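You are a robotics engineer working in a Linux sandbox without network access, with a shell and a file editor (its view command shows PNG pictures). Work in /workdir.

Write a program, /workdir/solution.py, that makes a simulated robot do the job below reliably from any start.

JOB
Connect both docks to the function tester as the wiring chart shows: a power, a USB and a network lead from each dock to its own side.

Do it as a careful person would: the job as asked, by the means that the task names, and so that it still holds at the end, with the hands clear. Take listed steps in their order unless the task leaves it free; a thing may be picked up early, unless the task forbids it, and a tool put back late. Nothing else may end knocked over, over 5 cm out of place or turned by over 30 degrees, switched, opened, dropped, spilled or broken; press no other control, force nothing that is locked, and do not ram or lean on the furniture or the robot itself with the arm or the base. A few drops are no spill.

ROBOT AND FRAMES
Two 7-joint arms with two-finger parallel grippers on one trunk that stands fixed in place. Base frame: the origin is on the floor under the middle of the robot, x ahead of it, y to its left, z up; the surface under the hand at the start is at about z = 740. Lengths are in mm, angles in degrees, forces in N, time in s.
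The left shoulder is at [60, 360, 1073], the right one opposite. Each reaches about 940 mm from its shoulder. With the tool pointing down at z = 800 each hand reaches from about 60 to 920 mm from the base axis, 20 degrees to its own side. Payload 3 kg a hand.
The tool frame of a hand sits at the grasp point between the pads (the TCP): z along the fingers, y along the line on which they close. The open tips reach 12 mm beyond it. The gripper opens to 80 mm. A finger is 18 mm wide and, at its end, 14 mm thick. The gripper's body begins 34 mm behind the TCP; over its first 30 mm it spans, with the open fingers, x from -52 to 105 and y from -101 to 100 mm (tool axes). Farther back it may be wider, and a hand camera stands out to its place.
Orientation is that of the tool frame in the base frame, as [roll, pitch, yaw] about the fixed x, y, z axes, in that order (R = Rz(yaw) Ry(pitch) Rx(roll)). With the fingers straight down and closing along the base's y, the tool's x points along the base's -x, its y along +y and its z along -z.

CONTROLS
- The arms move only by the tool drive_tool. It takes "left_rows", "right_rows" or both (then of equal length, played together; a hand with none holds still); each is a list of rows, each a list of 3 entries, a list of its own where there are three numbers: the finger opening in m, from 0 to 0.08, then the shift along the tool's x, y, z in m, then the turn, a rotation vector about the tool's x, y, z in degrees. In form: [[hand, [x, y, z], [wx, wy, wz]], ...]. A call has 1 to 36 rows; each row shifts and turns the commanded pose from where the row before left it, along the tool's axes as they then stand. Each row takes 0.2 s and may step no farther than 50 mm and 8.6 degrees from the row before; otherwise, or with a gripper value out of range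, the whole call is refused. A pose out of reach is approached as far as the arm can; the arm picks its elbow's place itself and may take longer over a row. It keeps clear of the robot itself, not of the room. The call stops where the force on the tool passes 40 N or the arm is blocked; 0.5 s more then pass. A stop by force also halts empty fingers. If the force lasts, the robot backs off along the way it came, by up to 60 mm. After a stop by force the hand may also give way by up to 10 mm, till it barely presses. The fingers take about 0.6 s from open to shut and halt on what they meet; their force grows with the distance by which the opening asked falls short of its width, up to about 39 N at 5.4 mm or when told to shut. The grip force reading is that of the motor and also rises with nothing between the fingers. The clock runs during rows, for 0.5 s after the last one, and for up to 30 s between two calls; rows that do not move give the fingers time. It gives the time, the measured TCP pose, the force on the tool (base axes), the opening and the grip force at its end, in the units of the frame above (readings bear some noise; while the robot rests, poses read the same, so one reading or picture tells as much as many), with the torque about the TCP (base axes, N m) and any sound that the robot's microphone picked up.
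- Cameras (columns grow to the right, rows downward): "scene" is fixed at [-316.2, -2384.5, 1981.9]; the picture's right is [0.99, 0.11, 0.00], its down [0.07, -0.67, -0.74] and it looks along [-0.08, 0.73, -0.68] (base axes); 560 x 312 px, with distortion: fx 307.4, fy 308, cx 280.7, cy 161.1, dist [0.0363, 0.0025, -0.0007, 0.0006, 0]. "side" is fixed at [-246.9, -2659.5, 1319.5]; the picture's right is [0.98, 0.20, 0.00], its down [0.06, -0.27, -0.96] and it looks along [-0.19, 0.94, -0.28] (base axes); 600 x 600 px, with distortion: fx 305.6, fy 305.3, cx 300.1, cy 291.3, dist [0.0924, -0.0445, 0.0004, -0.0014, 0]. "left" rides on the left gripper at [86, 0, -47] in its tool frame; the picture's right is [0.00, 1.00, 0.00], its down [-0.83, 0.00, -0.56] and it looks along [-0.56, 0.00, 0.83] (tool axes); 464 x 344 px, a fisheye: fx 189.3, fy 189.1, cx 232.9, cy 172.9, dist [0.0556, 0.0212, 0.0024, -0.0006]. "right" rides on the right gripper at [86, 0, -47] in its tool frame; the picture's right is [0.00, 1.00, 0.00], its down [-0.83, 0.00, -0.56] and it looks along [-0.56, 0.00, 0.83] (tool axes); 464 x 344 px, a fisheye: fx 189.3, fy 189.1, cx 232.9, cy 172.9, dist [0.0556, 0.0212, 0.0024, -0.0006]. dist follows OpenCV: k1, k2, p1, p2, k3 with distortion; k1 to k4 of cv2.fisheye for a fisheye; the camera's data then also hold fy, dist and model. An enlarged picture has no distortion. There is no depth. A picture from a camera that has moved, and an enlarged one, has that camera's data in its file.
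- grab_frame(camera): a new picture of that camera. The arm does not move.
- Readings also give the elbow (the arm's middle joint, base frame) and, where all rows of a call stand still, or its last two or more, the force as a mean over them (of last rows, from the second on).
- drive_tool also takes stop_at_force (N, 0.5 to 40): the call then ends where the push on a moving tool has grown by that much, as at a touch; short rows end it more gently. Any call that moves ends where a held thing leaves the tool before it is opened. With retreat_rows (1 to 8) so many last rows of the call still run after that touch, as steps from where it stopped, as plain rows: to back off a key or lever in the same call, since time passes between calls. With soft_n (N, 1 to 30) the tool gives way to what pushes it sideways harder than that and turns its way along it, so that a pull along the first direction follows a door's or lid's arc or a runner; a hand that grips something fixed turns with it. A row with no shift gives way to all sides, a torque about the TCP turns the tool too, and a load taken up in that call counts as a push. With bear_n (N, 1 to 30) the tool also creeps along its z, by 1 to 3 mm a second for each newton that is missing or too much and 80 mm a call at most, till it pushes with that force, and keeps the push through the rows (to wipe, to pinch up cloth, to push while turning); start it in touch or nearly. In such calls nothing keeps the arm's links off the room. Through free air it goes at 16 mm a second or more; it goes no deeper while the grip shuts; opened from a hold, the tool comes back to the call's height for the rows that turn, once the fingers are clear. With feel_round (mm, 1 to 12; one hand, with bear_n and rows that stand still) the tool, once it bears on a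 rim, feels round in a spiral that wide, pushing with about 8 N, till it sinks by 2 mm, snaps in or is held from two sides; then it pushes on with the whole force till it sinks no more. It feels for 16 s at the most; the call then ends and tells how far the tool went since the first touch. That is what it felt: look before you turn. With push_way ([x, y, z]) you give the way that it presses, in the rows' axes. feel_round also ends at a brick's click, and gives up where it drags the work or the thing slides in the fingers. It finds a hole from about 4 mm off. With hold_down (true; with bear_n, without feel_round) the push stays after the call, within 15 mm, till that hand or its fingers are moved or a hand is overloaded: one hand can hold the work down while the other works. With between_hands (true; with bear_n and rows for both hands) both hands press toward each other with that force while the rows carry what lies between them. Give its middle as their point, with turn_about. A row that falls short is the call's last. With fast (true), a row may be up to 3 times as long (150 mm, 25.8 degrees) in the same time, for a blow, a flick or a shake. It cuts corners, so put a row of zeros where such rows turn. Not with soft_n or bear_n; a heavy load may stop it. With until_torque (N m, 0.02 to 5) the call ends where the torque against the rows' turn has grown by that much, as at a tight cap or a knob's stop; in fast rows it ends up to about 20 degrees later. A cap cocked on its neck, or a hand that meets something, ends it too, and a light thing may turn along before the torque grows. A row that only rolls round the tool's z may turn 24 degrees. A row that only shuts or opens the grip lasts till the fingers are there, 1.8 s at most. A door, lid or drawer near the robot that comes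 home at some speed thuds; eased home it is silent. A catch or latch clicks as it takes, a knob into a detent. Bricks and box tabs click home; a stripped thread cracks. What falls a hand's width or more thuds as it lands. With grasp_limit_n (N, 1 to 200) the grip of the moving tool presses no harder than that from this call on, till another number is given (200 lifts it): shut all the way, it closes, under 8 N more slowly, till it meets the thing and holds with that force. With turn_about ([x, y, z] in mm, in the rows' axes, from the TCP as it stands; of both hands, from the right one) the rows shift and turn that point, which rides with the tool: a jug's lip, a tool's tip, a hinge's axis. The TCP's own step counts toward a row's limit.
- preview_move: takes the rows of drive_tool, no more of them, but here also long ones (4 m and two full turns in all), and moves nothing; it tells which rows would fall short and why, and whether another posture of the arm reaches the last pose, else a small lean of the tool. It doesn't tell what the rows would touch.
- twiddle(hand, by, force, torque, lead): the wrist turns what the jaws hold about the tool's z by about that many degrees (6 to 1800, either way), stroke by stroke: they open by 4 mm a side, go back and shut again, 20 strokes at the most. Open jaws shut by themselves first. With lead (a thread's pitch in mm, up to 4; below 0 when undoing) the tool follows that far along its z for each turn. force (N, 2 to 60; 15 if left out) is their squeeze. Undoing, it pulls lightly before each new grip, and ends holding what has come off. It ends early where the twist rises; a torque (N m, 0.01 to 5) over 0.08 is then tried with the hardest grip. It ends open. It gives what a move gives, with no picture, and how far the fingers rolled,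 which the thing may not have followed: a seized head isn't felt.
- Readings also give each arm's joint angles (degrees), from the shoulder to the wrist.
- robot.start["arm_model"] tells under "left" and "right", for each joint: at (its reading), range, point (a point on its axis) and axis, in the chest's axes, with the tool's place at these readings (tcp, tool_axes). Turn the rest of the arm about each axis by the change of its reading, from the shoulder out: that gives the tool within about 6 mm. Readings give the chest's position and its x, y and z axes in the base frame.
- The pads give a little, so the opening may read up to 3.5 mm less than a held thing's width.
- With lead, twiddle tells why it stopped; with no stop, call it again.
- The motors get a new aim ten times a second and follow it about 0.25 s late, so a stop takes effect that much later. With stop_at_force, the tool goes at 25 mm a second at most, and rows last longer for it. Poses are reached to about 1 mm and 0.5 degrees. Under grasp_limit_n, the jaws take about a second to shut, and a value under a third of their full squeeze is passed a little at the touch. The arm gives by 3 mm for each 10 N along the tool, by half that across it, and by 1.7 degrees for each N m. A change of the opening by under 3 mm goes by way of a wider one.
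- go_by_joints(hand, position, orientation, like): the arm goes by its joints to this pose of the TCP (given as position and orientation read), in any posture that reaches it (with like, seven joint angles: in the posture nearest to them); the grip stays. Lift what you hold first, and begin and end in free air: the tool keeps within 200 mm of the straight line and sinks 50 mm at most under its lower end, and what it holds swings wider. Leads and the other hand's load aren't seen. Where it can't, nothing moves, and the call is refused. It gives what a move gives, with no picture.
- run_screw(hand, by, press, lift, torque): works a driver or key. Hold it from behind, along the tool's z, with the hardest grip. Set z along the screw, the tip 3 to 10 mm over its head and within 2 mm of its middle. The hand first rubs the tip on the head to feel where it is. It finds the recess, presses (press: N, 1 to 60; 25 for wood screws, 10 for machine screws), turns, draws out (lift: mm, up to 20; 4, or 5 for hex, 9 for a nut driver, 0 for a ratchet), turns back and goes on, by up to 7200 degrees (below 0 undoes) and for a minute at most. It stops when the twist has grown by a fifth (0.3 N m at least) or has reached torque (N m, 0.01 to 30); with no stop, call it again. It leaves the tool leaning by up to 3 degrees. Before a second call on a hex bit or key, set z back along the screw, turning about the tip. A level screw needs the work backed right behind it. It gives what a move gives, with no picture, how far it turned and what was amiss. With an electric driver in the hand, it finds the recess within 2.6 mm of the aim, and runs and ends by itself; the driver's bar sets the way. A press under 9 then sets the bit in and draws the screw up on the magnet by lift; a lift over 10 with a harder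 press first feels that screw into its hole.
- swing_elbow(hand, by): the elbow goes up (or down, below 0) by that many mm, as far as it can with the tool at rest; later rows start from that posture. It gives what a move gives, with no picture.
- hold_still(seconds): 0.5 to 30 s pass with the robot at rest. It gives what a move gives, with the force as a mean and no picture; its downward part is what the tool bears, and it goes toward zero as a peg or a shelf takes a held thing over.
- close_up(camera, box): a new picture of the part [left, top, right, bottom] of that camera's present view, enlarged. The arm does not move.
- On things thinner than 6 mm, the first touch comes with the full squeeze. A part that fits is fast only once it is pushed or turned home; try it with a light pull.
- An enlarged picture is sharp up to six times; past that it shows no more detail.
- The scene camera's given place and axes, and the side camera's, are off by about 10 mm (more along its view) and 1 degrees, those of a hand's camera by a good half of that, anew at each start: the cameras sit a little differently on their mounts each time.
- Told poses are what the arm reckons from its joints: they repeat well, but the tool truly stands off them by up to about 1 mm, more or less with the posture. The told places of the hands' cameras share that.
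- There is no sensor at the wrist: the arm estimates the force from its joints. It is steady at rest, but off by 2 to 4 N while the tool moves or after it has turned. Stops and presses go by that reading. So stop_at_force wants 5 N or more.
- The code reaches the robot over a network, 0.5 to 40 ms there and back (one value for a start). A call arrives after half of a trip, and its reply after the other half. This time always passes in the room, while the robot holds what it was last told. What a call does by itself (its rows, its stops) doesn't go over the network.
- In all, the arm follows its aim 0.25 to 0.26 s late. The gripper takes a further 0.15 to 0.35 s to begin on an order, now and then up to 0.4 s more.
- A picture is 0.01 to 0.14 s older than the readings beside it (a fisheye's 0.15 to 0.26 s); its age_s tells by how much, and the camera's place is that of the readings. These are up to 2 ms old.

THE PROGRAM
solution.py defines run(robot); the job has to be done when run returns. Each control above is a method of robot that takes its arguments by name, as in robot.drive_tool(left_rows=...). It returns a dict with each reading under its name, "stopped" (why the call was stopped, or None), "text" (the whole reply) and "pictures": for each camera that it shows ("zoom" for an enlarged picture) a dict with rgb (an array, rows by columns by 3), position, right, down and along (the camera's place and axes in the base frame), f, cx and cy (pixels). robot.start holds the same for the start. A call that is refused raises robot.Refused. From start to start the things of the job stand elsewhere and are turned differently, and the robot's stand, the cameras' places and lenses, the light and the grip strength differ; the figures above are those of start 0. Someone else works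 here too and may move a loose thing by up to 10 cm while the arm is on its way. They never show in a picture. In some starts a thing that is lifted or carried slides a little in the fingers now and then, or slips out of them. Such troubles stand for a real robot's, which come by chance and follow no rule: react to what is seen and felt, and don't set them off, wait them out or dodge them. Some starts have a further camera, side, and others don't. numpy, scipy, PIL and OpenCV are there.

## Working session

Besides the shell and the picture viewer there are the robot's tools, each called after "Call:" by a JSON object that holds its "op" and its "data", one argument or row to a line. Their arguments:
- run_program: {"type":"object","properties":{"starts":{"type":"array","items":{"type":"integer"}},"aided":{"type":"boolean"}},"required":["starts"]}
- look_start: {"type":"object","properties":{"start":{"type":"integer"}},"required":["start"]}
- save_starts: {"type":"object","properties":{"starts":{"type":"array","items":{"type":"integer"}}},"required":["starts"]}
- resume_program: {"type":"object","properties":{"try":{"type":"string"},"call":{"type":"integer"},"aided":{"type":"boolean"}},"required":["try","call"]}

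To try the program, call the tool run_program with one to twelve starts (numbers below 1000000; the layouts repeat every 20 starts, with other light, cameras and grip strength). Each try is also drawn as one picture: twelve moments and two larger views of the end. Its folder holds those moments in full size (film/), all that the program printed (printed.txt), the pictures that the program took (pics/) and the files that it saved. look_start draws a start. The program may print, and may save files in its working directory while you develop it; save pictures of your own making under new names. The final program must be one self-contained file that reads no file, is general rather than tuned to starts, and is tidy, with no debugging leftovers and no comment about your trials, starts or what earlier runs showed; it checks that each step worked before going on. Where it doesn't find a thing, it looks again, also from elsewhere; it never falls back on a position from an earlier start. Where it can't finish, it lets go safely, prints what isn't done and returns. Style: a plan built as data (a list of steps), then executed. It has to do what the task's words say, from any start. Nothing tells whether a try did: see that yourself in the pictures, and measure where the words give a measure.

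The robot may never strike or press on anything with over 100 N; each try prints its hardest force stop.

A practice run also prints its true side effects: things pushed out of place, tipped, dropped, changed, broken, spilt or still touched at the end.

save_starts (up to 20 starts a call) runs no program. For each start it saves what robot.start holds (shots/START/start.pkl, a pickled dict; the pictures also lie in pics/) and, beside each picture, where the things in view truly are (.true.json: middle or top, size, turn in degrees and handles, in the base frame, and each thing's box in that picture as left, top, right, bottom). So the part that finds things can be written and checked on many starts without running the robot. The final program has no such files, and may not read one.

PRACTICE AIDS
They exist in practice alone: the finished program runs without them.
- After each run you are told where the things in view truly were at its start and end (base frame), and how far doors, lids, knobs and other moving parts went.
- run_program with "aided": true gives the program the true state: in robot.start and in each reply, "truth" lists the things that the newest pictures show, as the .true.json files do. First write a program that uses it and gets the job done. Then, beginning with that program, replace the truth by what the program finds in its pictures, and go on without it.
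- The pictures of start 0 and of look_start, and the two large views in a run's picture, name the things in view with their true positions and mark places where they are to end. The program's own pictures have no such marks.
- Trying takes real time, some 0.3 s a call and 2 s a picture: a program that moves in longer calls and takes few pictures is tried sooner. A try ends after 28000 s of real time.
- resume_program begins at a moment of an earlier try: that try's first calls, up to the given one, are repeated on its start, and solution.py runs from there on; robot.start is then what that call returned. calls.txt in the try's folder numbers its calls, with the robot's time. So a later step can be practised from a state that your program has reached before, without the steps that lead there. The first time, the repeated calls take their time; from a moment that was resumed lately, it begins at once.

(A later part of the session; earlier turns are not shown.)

```bash
cd /workdir && cat src/p0.py && cat ed.py && cat build.sh && cat src/dbg.py
```

```text
"""Wires both docks to the function tester: a power, a USB and a network lead for each side.

Each arm measures the sockets and its own camera, picks the plugs from the mat one by one, pushes each
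home till it snaps, and inspects its work. Lengths are in mm, angles in degrees and forces in N.
"""
from collections import namedtuple
from itertools import permutations, product

import cv2
import numpy as np
from scipy.optimize import least_squares, linear_sum_assignment
from scipy.spatial.transform import Rotation

UP = np.array([0.0, 0.0, 1.0])
CAMERA = np.array([86.0, 0.0, -47.0])  # a hand camera's place in the tool frame
BENCH_Z = 740.0       # rough height of the bench, to begin the search with
SOCKET_HEIGHT = 35.6  # of all sockets above the mat
WALL = 530.0          # from the tester's middle to the wall on its left
CABLE = 4.0           # a cable's thickness
LINK = 5.0            # the step in which a cable is traced
MIDDLE = 32           # the number of the link in a cable's middle
SPAN = 58.0           # between the plugs of a lead that is laid out in a U
LEG = 164.0           # from the bend of that U to its plugs
HANG = 185.0          # a lead that is lifted so high by its middle just touches the mat
TILT = 20.0           # a level plug is held with this lean, which keeps the hand off the devices
HOLD_BACK = 4.0       # the TCP holds a plug this far behind the middle of its body
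TIP = 14.6            # the fingertips reach this far below the TCP
SURE = 1.05           # a plug's outline that scores higher is no chance likeness
HIDDEN = 0.35         # a cable that shows less of its width lies under another
SIDES = {"left": 1, "right": -1}

# body, nose: length, width, height; hole: half width, half height;
# sockets: distance from the tester's middle to its own socket and to the dock's, as the chart pairs them;
# sag: how far the connected lead reaches out from the panel.
Kind = namedtuple("Kind", "name body nose hole sockets sag")
KINDS = {kind.name: kind for kind in (
    Kind("power", (28.0, 12.0, 12.0), (9.0, 5.5, 5.5), (3.0, 3.0), (104.0, 184.0), 175.0),
    Kind("USB", (28.0, 17.0, 9.0), (9.0, 12.0, 4.5), (6.3, 2.6), (68.0, 220.0), 160.0),
    Kind("network", (26.0, 15.0, 14.0), (13.0, 11.7, 8.0), (6.2, 4.4), (32.0, 256.0), 135.0))}

Pose = namedtuple("Pose", "position rotation")
Plug = namedtuple("Plug", "kind middle yaw score course", defaults=((),))
Link = namedtuple("Link", "point yaw shown")  # of a cable; yaw points back to the plug, shown is the visible share
Lane = namedtuple("Lane", "x y")  # for a lead that points at the panel: the spot between its plugs, in the panel's frame
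Grasp = namedtuple("Grasp", "cost pose opening thickness")
Step = namedtuple("Step", "action hand lead tries")


class Trouble(Exception):
    """Something did not work out; it may be tried again."""


# ---------------------------------------------------------------- geometry

def turn(axis, degrees):
    return cv2.Rodrigues(np.radians(float(degrees)) * np.eye(3)["xyz".index(axis)])[0]


def tool_axes(yaw=0.0, tilt=0.0, roll=0.0):
    """Fingers down and leaning ahead by tilt, with the camera on the robot's side."""
    return turn("z", yaw) @ turn("x", roll) @ turn("y", -tilt) @ np.diag([-1.0, 1.0, -1.0])


def tool_yaw(rotation):
    return np.degrees(np.arctan2(-rotation[0, 1], rotation[1, 1]))


def heading(yaw):
    return np.array([np.cos(np.radians(yaw)), np.sin(np.radians(yaw)), 0.0])


def bearing(vector):
    return np.degrees(np.arctan2(vector[1], vector[0]))


def wrapped(degrees):
    return (degrees + 180.0) % 360.0 - 180.0


def shifted(pose, shift):
    return Pose(pose.position + shift, pose.rotation)


def corners(along, width, height):
    return np.array(list(product(along, (-width / 2, width / 2), (-height / 2, height / 2))))


def waypoints(start, end, longest, widest):
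    """Evenly spaced poses on the straight way between two poses, the first one left out."""
    shift = end.position - start.position
    spin = Rotation.from_matrix(start.rotation.T @ end.rotation).as_rotvec()
    count = int(max(np.linalg.norm(shift) / longest, np.degrees(np.linalg.norm(spin)) / widest)) + 1
    return [Pose(start.position + shift * k / count, start.rotation @ cv2.Rodrigues(spin * k / count)[0])
            for k in range(1, count + 1)]


def aimed(target, distance, yaw, elevation, tilt, roll=0.0):
    """The pose from which the hand's camera sees the target from a given distance and direction."""
    rotation = tool_axes(yaw, tilt, roll)
    sight = np.cos(np.radians(elevation)) * heading(yaw) - np.sin(np.radians(elevation)) * UP
    return Pose(target - distance * sight - rotation @ CAMERA, rotation)


class Panel:
    """The common front of tester and docks, at the sockets' height; x runs into the devices, y to the left."""

    def __init__(self, x, y, z, yaw):
        self.yaw = yaw
        self.origin = np.array([x, y, z])
        self.axes = turn("z", yaw)
        self.inward = self.axes[:, 0]
        self.mat_z = z - SOCKET_HEIGHT

    def point(self, x, y, z=0.0):
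        return self.origin + np.stack(np.broadcast_arrays(x, y, z), -1) @ self.axes.T

    def local(self, points):
        return (points - self.origin) @ self.axes


# Boxes in the panel's frame (x range, y range, height above the mat): tester, wall, tray, docks and terminals.
FIXTURES = [((0, 110), (-129, 129), 84), ((-900, 400), (WALL, 900), 900), ((-255, 400), (-900, -432), 36)] + [
    (x, sorted((side * inner, side * outer)), top) for side in (1, -1)
    for x, inner, outer, top in (((0, 219), 160, 280, 60), ((12, 219), 170, 270, 100), ((25, 219), 165, 275, 116))]

# Points on the gripper's body and its camera, in the tool frame.
HAND = [(side * x, y, z) for side in (1, -1) for x, z in ((17, -34), (25, -46), (31, -64), (31, -95))
        for y in range(-100, 101, 10)] + [
    (x, side * y, z) for side in (1, 0, -1)
    for x, y, z in ((-52, 16, -47), (-52, 16, -65), (-52, 16, -82), (95, 10, -50), (109, 10, -70), (76, 10, -63))]


def on_mat(x, y):
    return (x > -280) & (y > -418) & (y < WALL - 5) & ((x < -2) | (abs(y) > 283))


def clearance(panel, boxes, pose, opening):
    """The gap between the hand at a pose and the nearest of the boxes."""
    fingers = [(x, side * (opening / 2 + y), z) for x in (-9, 9) for side in (1, -1)
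               for y, z in ((0, 10), (7, 10), (14, 10), (0, 0), (15, 0), (0, -12), (19, -12), (26, -34))]
    points = panel.local(pose.position + np.array(HAND + fingers) @ pose.rotation.T) + SOCKET_HEIGHT * UP
    low = np.array([(x[0], y[0], -50) for x, y, _ in boxes])[:, None]
    high = np.array([(x[1], y[1], top) for x, y, top in boxes])[:, None]
    beyond = np.maximum(low - points, points - high)
    return (np.linalg.norm(np.maximum(beyond, 0), axis=-1) + np.minimum(beyond.max(-1), 0)).min()

def sub(f,*pairs):
    p=open(f).read()
    for a,b in pairs:
        assert p.count(a)==1,(f,a,p.count(a))
        p=p.replace(a,b)
    open(f,'w').write(p)
def cut(f,a,b):
    p=open(f).read(); return p[p.index(a):p.index(b)]
cd /workdir/src; cat p0.py p1.py p2.py p3.py p4.py dbg.py > ../solution.py; python3 -m py_compile ../solution.py


import builtins
np.set_printoptions(precision=2, suppress=True, linewidth=200)
LOG = open('log.txt', 'w'); CALLS = [0]
def note(*a): builtins.print(*a, file=LOG, flush=True)
def print(*a): builtins.print(CALLS[0], *a); note('!!', CALLS[0], *a)
def note_job(job):
    robot = job.arms['left'].robot
    def wrap(name):
        f = getattr(robot, name)
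        def g(**k):
            CALLS[0] += 1
            r = f(**k)
            if name == 'close_up': note('    pic', CALLS[0])
            return r
        setattr(robot, name, g)
    for name in ('drive_tool', 'go_by_joints', 'hold_still', 'close_up', 'grab_frame'): wrap(name)
def note_reply(arm, r):
    ex = [l[:130] for l in r['text'].split('\n') if not l.startswith(('left_','right_','clock','chest','left joints','right joints','stopped','heard: snap','the left tool went','the right tool went','stops so far'))]
    st = r['stopped'] or ''
    if ex or (st and 'as much as was asked' not in st and 'it sank' not in st): note('   *', CALLS[0], arm.hand[0], arm.pose.position, 'F', arm.force, 'w', arm.width, st[:75], ex or '')
def brief(panel, plugs): return ' '.join('(%.0f,%.0f %.0f° %.2f)' % (*panel.local(p.middle)[:2], wrapped(p.yaw), p.score) for p in plugs)
```

```bash
cd /workdir && cat src/p1.py src/p2.py src/p3.py
```

```text
# ---------------------------------------------------------------- arms

class Chain:
    """An arm's kinematics, for choosing a posture that is clear of the joints' limits and of the wall."""

    def __init__(self, start, hand, side):
        model = start["arm_model"][hand]
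        self.side = side
        self.home = np.array(model["at"])
        self.low, self.high = np.array(model["range"]).T
        self.points = np.array(model["point"]) + start["chest position"]
        self.axes = np.array(model["axis"]) / np.linalg.norm(model["axis"], axis=1)[:, None]
        self.tcp = np.array(model["tcp"]) + start["chest position"]
        self.tool = np.array(model["tool_axes"]).T
        self.elbow_room = 400.0

    def forward(self, angles):
        turns = Rotation.from_rotvec(self.axes * (angles - self.home)[:, None], degrees=True).as_matrix()
        rotation, shift, joints = np.eye(3), np.zeros(3), []
        for point, step in zip(self.points, turns):
            joints.append(rotation @ point + shift)
            shift = shift + rotation @ (point - step @ point)
            rotation = rotation @ step
        outward = self.side * np.array(joints)[2:5, 1] + (0, 0, 25) - self.elbow_room
        return rotation @ self.tcp + shift, rotation @ self.tool, outward

    def posture(self, pose):
        """Joint angles with the elbow turned inward and the wrist flat, or None where there are none."""
        def misfit(angles):
            tcp, axes, outward = self.forward(angles)
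            room = np.minimum(angles - self.low, self.high - angles)
            return np.concatenate([tcp - pose.position, 300 * cv2.Rodrigues(axes @ pose.rotation.T)[0].ravel(),
                                   np.logaddexp(0, outward / 20 + 1), np.logaddexp(0, 3 - room / 3),
                                   [0.015 * angles[4], 0.006 * angles[2]]])

        swivel = -self.side * bearing(pose.position - self.points[0])
        angles = np.array([swivel + 15, 25, -15, 135, 0, 15, swivel + self.side * tool_yaw(pose.rotation)])
        for attempt in range(40):
            errors = misfit(angles)
            slopes = np.stack([misfit(angles + nudge) - errors for nudge in 0.01 * np.eye(7)], 1) / 0.01
            step = -np.linalg.solve(slopes.T @ slopes + 1e-4 * 1.25 ** attempt * np.eye(7), slopes.T @ errors)
            angles = angles + step / max(1.0, abs(step).max() / 15)
            if abs(step).max() < 0.3:
                break
        reached = np.linalg.norm(misfit(angles)[:6]) < 1.5 and self.forward(angles)[2].max() < 0
        inside = (angles > self.low + 3).all() and (angles < self.high - 3).all()
        plain = angles[1] > -70 and abs(angles[2]) < 85 and abs(angles[4]) < (80 if angles[3] < 163 else 35)
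        return angles if reached and inside and plain else None


class Arm:
    """One arm with its gripper and its hand camera."""

    def __init__(self, robot, hand):
        self.robot, self.hand = robot, hand
        self.side = SIDES[hand]
        self.chain = Chain(robot.start, hand, self.side)
        self.panel, self.mount = None, np.zeros(6)
        self.opening, self.snaps = 80.0, 0
        self.read(robot.start)
        self.aim = self.pose
        self.lens = (robot.start["pictures"][hand], self.pose)

    def read(self, reply):
        rotation = Rotation.from_euler("xyz", reply[self.hand + "_orientation"], degrees=True).as_matrix()
        self.pose = Pose(np.array(reply[self.hand + "_position"], float), rotation)
        self.force = np.array(reply[self.hand + "_contact_force"], float)
        self.width = reply[self.hand + "_width"]
        self.angles = np.array(reply[self.hand + "_joint angles"], float)
        self.snaps += "snap" in str(reply.get("heard"))
        note_reply(self, reply)
        return reply["stopped"]

    def call(self, control, **arguments):
        """Runs a control that moves the arm; tells whether it was stopped."""
        try:
            stopped = self.read(getattr(self.robot, control)(**arguments))
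        except self.robot.Refused as refusal:
            self.aim = self.pose
            raise Trouble("a move was refused: %s" % refusal)
        if stopped or np.linalg.norm(self.pose.position - self.aim.position) > 10:
            self.aim = self.pose
        return bool(stopped)

    def reaches(self, *poses):
        return all(self.chain.posture(pose) is not None for pose in poses)

    def travel(self, *poses):
        """Goes through free air along straight lines, in short hops that each have a chosen posture."""
        if not self.reaches(poses[-1]):
            raise Trouble("the %s arm cannot reach there" % self.hand)
        legs = zip((self.aim,) + poses, poses)
        for hop in [hop for start, end in legs for hop in waypoints(start, end, 130.0, 30.0)]:
            for lean in (0, 8, 16, 26):
                goal = Pose(hop.position, hop.rotation @ turn("y", lean))
                posture = self.chain.posture(goal)
                if posture is not None:
                    self.hop(goal, posture)
                    break

    def hop(self, goal, posture):
        count = int(abs(posture - self.angles).max() / 35) + 1
        start, before = self.aim, self.angles
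        spin = cv2.Rodrigues(start.rotation.T @ goal.rotation)[0]
        for share in np.arange(1, count + 1) / count:
            self.aim = pose = Pose(start.position + share * (goal.position - start.position),
                                   start.rotation @ cv2.Rodrigues(share * spin)[0])
            orientation = Rotation.from_matrix(pose.rotation).as_euler("xyz", degrees=True)
            stopped = self.call("go_by_joints", hand=self.hand, position=pose.position.tolist(),
                                orientation=orientation.tolist(), like=(before + share * (posture - before)).tolist())
            if stopped or np.linalg.norm(self.pose.position - pose.position) > 10:
                raise Trouble("the %s arm was stopped on its way" % self.hand)

    def slide(self, position, rotation=None, step=20.0, rest=0, **options):
        """Moves the tool along a short straight line and rests for some rows; tells whether it was stopped."""
        goal = Pose(position, self.aim.rotation if rotation is None else rotation)
        step = max(step, np.linalg.norm(position - self.aim.position) / 33)
        return self.drive(waypoints(self.aim, goal, step, 3.0) + [goal] * rest, **options)

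    def drive(self, poses, **options):
        rows = [[self.opening / 1000, (start.rotation.T @ (end.position - start.position) / 1000).round(7).tolist(),
                 Rotation.from_matrix(start.rotation.T @ end.rotation).as_rotvec(degrees=True).round(4).tolist()]
                for start, end in zip([self.aim] + poses, poses)]
        self.aim = poses[-1]
        return self.call("drive_tool", **{self.hand + "_rows": rows}, **options)

    def bear(self, way, force, **options):
        """Creeps along a direction of the base frame till the tool pushes with that force."""
        self.drive([self.aim] * 8, bear_n=force, push_way=(self.pose.rotation.T @ way).tolist(), **options)
        self.aim = self.pose

    def grip(self, opening):
        self.opening = opening
        self.drive([self.aim] * 2)

    def is_loaded(self):
        return self.opening == 0 and self.width > 2

    def holds(self, thickness):
        """Tells whether the fingers are shut on something that thick; a network plug on its side is 1 mm thinner."""
        give = 1.45 if thickness == KINDS["network"].body[1] else 2.4
        return self.opening == 0 and -give < self.width - thickness < 1.0

    def settle(self):
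        self.call("hold_still", seconds=0.5)

    def look(self):
        return View(self.robot.grab_frame(camera=self.hand)["pictures"][self.hand], self.mount)

    def look_at(self, points):
        """An enlarged picture that shows the given points."""
        picture, pose = self.lens
        moved = self.pose.rotation @ pose.rotation.T
        camera = dict(picture, position=self.pose.position + moved @ (picture["position"] - pose.position))
        camera.update({name: moved @ picture[name] for name in ("right", "down", "along")})
        pixels = View(camera, self.mount).project(points)
        size = np.array(picture["rgb"].shape[1::-1])
        low = np.clip(pixels.min(0), (60, 20), size - (80, 40))
        high = np.clip(pixels.max(0), low + 12, size - (60, 20))
        box = [int(value) for value in (*low, *(high + 1))]
        return View(self.robot.close_up(camera=self.hand, box=box)["pictures"]["zoom"], self.mount)


# ---------------------------------------------------------------- pictures

class View:
    """A picture with its camera; mount is the measured shift and turn of the camera on its bracket."""

    def __init__(self, picture, mount):
        self.picture = picture
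        self.rgb = picture["rgb"].astype(np.float32)
        self.remount(mount)

    def remount(self, mount):
        axes = np.stack([self.picture[name] for name in ("right", "down", "along")], 1)
        self.origin = self.picture["position"] + axes @ mount[:3]
        self.axes = axes @ cv2.Rodrigues(np.radians(mount[3:]))[0]

    def project(self, points):
        seen, lens = (np.asarray(points, float) - self.origin) @ self.axes, self.picture
        if lens.get("model") == "fisheye":
            radius = np.hypot(seen[..., 0], seen[..., 1]) + 1e-9
            angle = np.arctan2(radius, seen[..., 2])
            bent = angle * (1 + sum(k * angle ** (2 * n + 2) for n, k in enumerate(lens["dist"])))
            scale = np.where(angle < 1.15, bent, 9.0) / radius
        else:
            scale = 1 / np.maximum(seen[..., 2], 1e-3)
        return np.stack([lens["cx"] + lens["f"] * seen[..., 0] * scale,
                         lens["cy"] + lens.get("fy", lens["f"]) * seen[..., 1] * scale], -1)

    def sample(self, points, image=None):
        """The picture's values at a two-dimensional array of points; NaN outside of it."""
        pixels = np.clip(self.project(points), -9, 9999).astype(np.float32)
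        return cv2.remap(self.rgb if image is None else image, pixels[..., 0], pixels[..., 1],
                         cv2.INTER_LINEAR, borderValue=(np.nan,) * 3)

    def pixel_size(self, point):
        return np.linalg.norm(point - self.origin) / self.picture["f"]


def locate_panel(view):
    """A rough place of the panel, from the pattern of its red and yellow socket labels."""
    red, green, blue = np.moveaxis(cv2.GaussianBlur(view.rgb, (0, 0), 1.0), -1, 0)
    total = red + green + blue + 30
    labels = {"power": np.clip((red - np.maximum(green, blue)) / total, 0, 0.2),
              "network": np.clip((np.minimum(red, green) - blue) / total, 0, 0.2)}
    x, y = np.meshgrid(np.arange(450, 880, 3.0), np.arange(-250, 250, 3.0))
    grid = np.stack([x, y, np.full_like(x, BENCH_Z + SOCKET_HEIGHT)], -1)
    best, panel = 1.8, None
    for yaw in range(-12, 13):
        score = sum(np.nan_to_num(view.sample(grid + heading(yaw + 90) * (side * offset + rim), tint))
                    for name, tint in labels.items() for offset in KINDS[name].sockets
                    for side in (1, -1) for rim in (-8, 8))
        if score.max() > best:
            best, panel = score.max(), Panel(*grid.reshape(-1, 3)[score.argmax()], yaw)
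    if panel is None:
        raise Trouble("the sockets are not in view")
    return panel


def locate_hole(view, panel, offset, kind, reach):
    """The middle of an empty socket within reach of where the panel puts it, or None."""
    cell = 0.25

    def grid(margin):
        return np.meshgrid(np.arange(-11.5 - margin, 11.51 + margin, cell), np.arange(-10 - margin, 10.01 + margin, cell))

    y, z = grid(0)
    wide, high = kind.hole
    outside = np.hypot(y, z) - wide if wide == high else np.maximum(abs(y) - wide, abs(z) - high)
    pattern = np.clip(0.5 + outside / 0.8, 0, 1).astype(np.float32)
    y, z = grid(reach)
    patch = view.sample(panel.point(0.0, offset + y, z))[..., 0]
    if np.isnan(patch).mean() > 0.3:
        return None
    score = cv2.matchTemplate(np.nan_to_num(patch, nan=float(np.nanmean(patch))), pattern, cv2.TM_CCOEFF_NORMED)
    row, column = np.unravel_index(score.argmax(), score.shape)
    if score.max() < 0.75 or not (0 < row < len(score) - 1 and 0 < column < len(score) - 1):
        return None

    def peak(index, before, at, after):
        return (index + 0.5 * (before - after) / (before - 2 * at + after)) * cell - reach

    return panel.point(0.0, offset + peak(column, *score[row, column - 1:column + 2]),
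                       peak(row, *score[row - 1:row + 2, column]))


def calibrate(views, panel, side):
    """Fits the camera's mount and the panel's place to the sockets of one side, seen from many ways."""
    sockets = [(side * offset, kind) for kind in KINDS.values() for offset in kind.sockets]
    fit = np.concatenate([np.zeros(6), panel.origin, [panel.yaw]])

    def apply(values):
        for view in views:
            view.remount(values[:6])
        return Panel(*values[6:])

    for reach in (11, 4, 2):
        panel = apply(fit)
        holes = [(view, offset, locate_hole(view, panel, offset, kind, reach))
                 for view in views for offset, kind in sockets]
        seen = [(view, offset, view.project(hole)) for view, offset, hole in holes if hole is not None]
        if len(seen) < 3 * len(sockets):
            raise Trouble("too few sockets were seen")

        def misfit(values):
            trial = apply(values)
            errors = [(view.project(trial.point(0.0, offset)) - pixel) * view.pixel_size(trial.origin)
                      for view, offset, pixel in seen]
            return np.concatenate(errors + [values[:3] / 50, values[3:6] / 5])

        result = least_squares(misfit, fit, loss="soft_l1", f_scale=0.3)
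        fit = result.x
    note("calibrated", len(seen), fit, round(np.std(result.fun[:-6]), 2))
    if np.median(abs(result.fun)) > 0.5:
        raise Trouble("the sockets do not fit the panel's layout")
    return fit[:6], Panel(*fit[6:])


# ---------------------------------------------------------------- leads and plugs in pictures

def mat_brightness(rgb):
    pixels = rgb.reshape(-1, 3)
    greens = pixels[pixels[:, 0] < 0.8 * pixels[:, 1], 1]
    if len(greens) < 200:
        raise Trouble("the mat is not in view")
    return np.median(greens)


def tints(rgb, sheen):
    """How surely each pixel has each lead's colour; rgb and sheen are in units of the mat's brightness."""
    red, green, blue = np.moveaxis(rgb, -1, 0)
    signs = {"power": (red - 1.5 * green + 0.5 * blue - 0.25) / 0.3,
             "network": (green - blue - 0.35) / 0.4,
             "USB": (np.minimum(red, blue) - 0.6 * sheen - 0.95) / 0.4}
    return {name: np.clip(0.5 + np.nan_to_num(sign, nan=-1.0), 0, 1).astype(np.float32)
            for name, sign in signs.items()}


def patch(middle, yaw, along, across):
    """A level grid of points round a middle, turned by yaw."""
    along, across = np.meshgrid(along, across)
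    return middle + np.stack([along, across, 0 * along], -1) @ turn("z", yaw).T


class Chart:
    """The mat as one picture shows it, redrawn from straight above with one cell to the mm."""

    def __init__(self, panel, view, middle, reach):
        self.panel, self.view = panel, view
        x, y, _ = panel.local(middle)
        self.x, self.y = np.meshgrid(x + np.arange(-reach, reach), y + np.arange(-reach, reach), indexing="ij")
        self.points = panel.point(self.x, self.y, 7 - SOCKET_HEIGHT)
        rgb = view.sample(self.points)
        eye = panel.local(view.origin)
        share = 70 / (eye[2] + SOCKET_HEIGHT)  # of the line of sight, where it is as high as the docks
        behind_dock = (self.x > 0) & (abs(self.y + share * (eye[1] - self.y)) < 283) & (self.x + share * (eye[0] - self.x) > 0)
        self.seen = on_mat(self.x, self.y) & ~behind_dock & ~np.isnan(rgb[..., 0])
        self.brightness = mat_brightness(rgb[self.seen])
        rgb = rgb / self.brightness
        self.sheen = cv2.medianBlur(np.where(self.seen, 80 * rgb[..., 0], 45).clip(0, 255).astype(np.uint8), 61) / 80
        self.tints = {name: tint * self.seen for name, tint in tints(rgb, self.sheen).items()}
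        self.cables = np.max(list(self.tints.values()), axis=0)

    def at(self, layer, points):
        """A layer's values under a two-dimensional array of points."""
        cells = (self.panel.local(points)[..., :2] - (self.x[0, 0], self.y[0, 0])).astype(np.float32)
        return cv2.remap(np.asarray(layer, np.float32), cells[..., 1], cells[..., 0], cv2.INTER_LINEAR)

    def beside(self, layer, spot, yaw, inner, outer):
        """A layer's mean over two strips as wide as a finger, on either side of a spot."""
        across = np.linspace(inner, outer, 10)
        return self.at(layer, patch(spot, yaw, np.arange(-9, 14), np.r_[across, -across])).mean()

    def covered_by(self, plug, margin):
        """The cells under a plug's body and nose."""
        along, across, _ = np.moveaxis((self.points - plug.middle) @ turn("z", plug.yaw), -1, 0)
        length, width, _ = np.array(plug.kind.body) / 2 + margin
        return (along > -length) & (along < length + plug.kind.nose[0]) & (abs(across) < width)

    def plugs(self, kind, seated):
        """The loose plugs of one kind, best first; seated gives points on those in sockets."""
        tint = self.tints[kind.name]
        spots = self.points[cv2.blur(tint, (7, 7)) > 0.75][:30000]
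        for point in seated:
            ray = point - self.view.origin
            shadow = point + ray * (self.points[0, 0, 2] - point[2]) / ray[2]
            spots = spots[np.linalg.norm(spots - shadow, axis=1) > 16]
        if not len(spots):
            return []
        spots[:, 2] = self.panel.mat_z + kind.body[2] / 2
        length, width, _ = np.array(kind.body) / 2
        grid = patch(np.zeros(3), 0, np.arange(-36, 36.1, 1.5), np.arange(-15, 15.1, 1.5))
        along, side = grid[..., 0], abs(grid[..., 1])
        parts = ((1.0, (abs(along) < length - 1) & (side < width - 1)),
                 (0.4, (along < -length) & (side < 1)),
                 (-0.4, (abs(along) < length) & (side > width + 2) & (side < width + 6)),
                 (-0.3, (along < -length - 2) & (along > -length - 12) & (side > 5) & (side < width + 4)),
                 (-0.2, (along > length + 2) & (along < length + 8) & (side < width)),
                 (-0.3, (along > length + kind.nose[0] + 2) & (side < 5)))
        weights = sum(weight * part / part.sum() for weight, part in parts)
        grid, weights, yaws = grid[weights != 0], weights[weights != 0], np.arange(-180.0, 180.0, 6.0)
        scores = np.array([self.at(tint, spots[:, None] + grid @ turn("z", yaw).T) @ weights for yaw in yaws])
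        found = []
        while scores.max() > 0.8:
            which, spot = np.unravel_index(scores.argmax(), scores.shape)
            found.append(self.traced(Plug(kind, spots[spot], yaws[which], scores.max())))
            offsets = abs((spots - spots[spot]) @ turn("z", yaws[which]))
            scores[:, (offsets[:, 0] < 28) & (offsets[:, 1] < 11)] = 0
        return found

    def traced(self, plug):
        """The plug with the course of its cable, which is followed under other cables too."""
        own = self.tints[plug.kind.name]
        guide = np.maximum(own, 0.4 * self.cables)
        point, yaw, course = plug.middle - (plug.kind.body[0] / 2 + 4) * heading(plug.yaw), plug.yaw, []
        bends = np.arange(-24, 25, 3)
        while len(course) < 50:
            ways = np.array([heading(yaw + bend) for bend in bends])
            ahead = self.at(guide, point - ways[:, None] * np.arange(2, 15)[:, None]).mean(1) - (bends / 90) ** 2
            if ahead.max() < 0.25 or (len(course) > 8 and max(link.shown for link in course[-8:]) < 0.5):
                break
            yaw += np.average(bends, weights=ahead > 0.93 * ahead.max())
            point = point - LINK * heading(yaw)
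            across = self.at(own, patch(point, yaw, np.arange(-2.5, 2.6, 0.5), np.arange(-3.5, 3.6, 0.5)))
            course.append(Link(point, yaw, across.sum(0).min() * 0.5 / CABLE))
        while course and course[-1].shown < 0.5:
            course.pop()
        return plug._replace(course=course)


def crossings(plug, other):
    """Where a plug's cable crosses that of another, the nearest place first."""
    if min(len(plug.course), len(other.course)) < 2:
        return []
    first, second = (np.array([complex(*link.point[:2]) for link in one.course]) for one in (plug, other))
    one, two, gap = np.diff(first)[:, None], np.diff(second), second[:-1] - first[:-1, None]
    skew = (one.conj() * two).imag + 1e-9
    shares = (gap.conj() * two).imag / skew, (gap.conj() * one).imag / skew
    found = []
    for places in np.argwhere(np.all([(share >= 0) & (share < 1) for share in shares], axis=0)):
        mine, theirs = (min(link.shown for link in end.course[max(place - 2, 0):place + 4])
                        for end, place in zip((plug, other), places))
        if min(mine, theirs) < HIDDEN:
            found.append(Crossing(*places, mine > theirs))
    return found


def lies_over(plug, other):
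    """Tells whether a plug or its cable passes over another plug or its cable."""
    courses = [[Link(one.middle + ahead * heading(one.yaw), one.yaw, HIDDEN) for ahead in (20, 0)] + list(one.course)
               for one in (plug, other)]
    first, second = (np.array([complex(*link.point[:2]) for link in course]) for course in courses)
    one, two, gap = np.diff(first)[:, None], np.diff(second), second[:-1] - first[:-1, None]
    skew = (one.conj() * two).imag + 1e-9
    shares = (gap.conj() * two).imag / skew, (gap.conj() * one).imag / skew
    for places in np.argwhere(np.all([(share >= 0) & (share < 1) for share in shares], axis=0)):
        mine, theirs = (min(link.shown for link in course[max(place - 2, 0):place + 4])
                        for course, place in zip(courses, places))
        if theirs <= HIDDEN and theirs < mine:
            return True
    return False


def outside(view, points, pixels):
    """How far the pixels lie outside the outline of a convex solid, in mm at the solid."""
    image = view.project(points)
    hull = image[cv2.convexHull(image.astype(np.float32), returnPoints=False)[:, 0]]
    edges = np.roll(hull, -1, axis=0) - hull
    normals = edges[:, ::-1] * (1, -1) / (np.linalg.norm(edges, axis=1, keepdims=True) + 1e-9)
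    return (pixels @ normals.T - (hull * normals).sum(1)).max(-1) * view.pixel_size(points.mean(0))


def fit_plug(chart, plug, alike):
    """Fits the outline of a lying plug to the picture behind a chart; alike are other plugs of its colour."""
    kind, view, rounding = plug.kind, chart.view, 1.5
    length, width, height = kind.body
    body = corners((rounding - length / 2, length / 2 - rounding), width - 2 * rounding, height - 2 * rounding)
    boot = np.vstack([corners([-length / 2], 3.4, 3.4), corners([-length / 2 - 9], 1.6, 1.6)])
    nose = corners((length / 2 + 2, length / 2 + kind.nose[0]), *kind.nose[1:])
    cable = corners((-length / 2 - 10, -length / 2 - 25), 5, 5)
    grid = patch(plug.middle, plug.yaw, np.arange(-28, 28, 0.4), np.arange(-22, 22, 0.4))
    colours = tints(view.sample(grid) / chart.brightness, chart.at(chart.sheen, grid))
    pixels, tint = view.project(grid).reshape(-1, 2), colours.pop(kind.name).ravel()
    hidden = sum(colours.values()).ravel() > 0.3
    for other in alike:
        hidden |= chart.at(chart.covered_by(other, 2.0), grid).ravel() > 0.5

    def distance(values, solid, pixels):
        return outside(view, plug.middle + (*values[:2], 0) + solid @ turn("z", plug.yaw + values[2]).T, pixels)

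    values = np.zeros(4)
    for softness in (2.0, 0.6):
        used = ((abs(distance(values, body, pixels) - rounding) < 1 + 2.5 * softness) & ~hidden
                & (distance(values, nose, pixels) > 0) & (distance(values, cable, pixels) > 0))

        def misfit(values):
            gap = np.minimum(distance(values, body, pixels[used]), distance(values, boot, pixels[used]))
            drawn = 0.5 + 0.5 * np.tanh((rounding + values[3] - gap) / softness)
            return np.concatenate([drawn - tint[used], values * (0.2, 0.2, 0.1, 5)])

        result = least_squares(misfit, values, loss="soft_l1", f_scale=0.5, max_nfev=25)
        values = result.x
    return chart.traced(Plug(kind, plug.middle + (*values[:2], 0), plug.yaw + values[2], np.mean(abs(result.fun) < 0.5)))


def held_frame(pose):
    """The axes that a level plug has in the fingers."""
    return pose.rotation @ tool_axes(0, TILT).T


def measure_held(shots, kind, height):
    """The height of a held plug's tip above the TCP and its pitch, or None where its edges are not seen.

    The shots have different backgrounds, so only the plug's own edges are the same in all of them.
    """
    length, width, thickness = kind.body
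    offsets = np.arange(-7, 7, 0.05)

    def edge(along, across, z):
        y, z = np.meshgrid(across, z + offsets)
        points = np.stack([np.full_like(y, HOLD_BACK + along), y, z], -1)
        profiles = []
        for view, pose in shots:
            rgb = cv2.GaussianBlur(view.sample(pose.position + points @ held_frame(pose).T), (0, 0), 1.5)
            ahead, behind = np.roll(rgb, -2, axis=0), np.roll(rgb, 2, axis=0)
            contrast = (ahead - behind) / (ahead + behind + 40).mean(-1, keepdims=True)
            profiles.append(np.nan_to_num(np.linalg.norm(contrast.mean(1), axis=-1)) * (abs(offsets) < 6.8))
        return np.minimum(np.median(profiles, axis=0), 4 * np.min(profiles, axis=0))

    front = edge(length / 2 - 1.3, np.arange(2.5 - width / 2, width / 2 - 2.5, 0.1), height + thickness / 2)
    if front.max() < 0.08:
        return None
    lift = offsets[front.argmax()]
    rear = np.minimum(*(edge(1 - length / 2, side * np.arange(3.2, width / 2 - 1.2, 0.1), height + lift - thickness / 2)
                        for side in (1, -1)))
    weighted = rear / (1 + (offsets / 3) ** 2)
    slope = -offsets[weighted.argmax()] / (length - 2.3) if rear[weighted.argmax()] > 0.05 else 0.0
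    note("  held: lift %.1f (%.2f) pitch %.1f (%.2f)" % (lift, front.max(), np.degrees(slope), rear[weighted.argmax()]))
    return height + lift + slope * (1.3 + kind.nose[0]), np.degrees(np.arctan(slope))


def seating_gap(view, panel, kind, offset):
    """How far a plug stands out from its seat, seen from above; None where no plug shows there."""
    length, width, height = kind.body
    cell, start = 0.25, 8.0
    y, x = np.meshgrid(np.arange(-width / 2 - 3, width / 2 + 3, cell), -np.arange(start, length + 16, cell))
    colours = tints(view.sample(panel.point(x, offset + y, height / 2 - 0.5)) / mat_brightness(view.rgb), 0.6)
    on_body = colours.pop(kind.name).sum(1) * cell > (width + 7) / 2
    crossed = sum(colours.values()).sum(1) * cell > 2
    tally = np.cumsum(np.where(on_body, cell, -cell * ~crossed))
    return start + cell * (tally.argmax() + 1) - length if tally.max() > 6 else None
```

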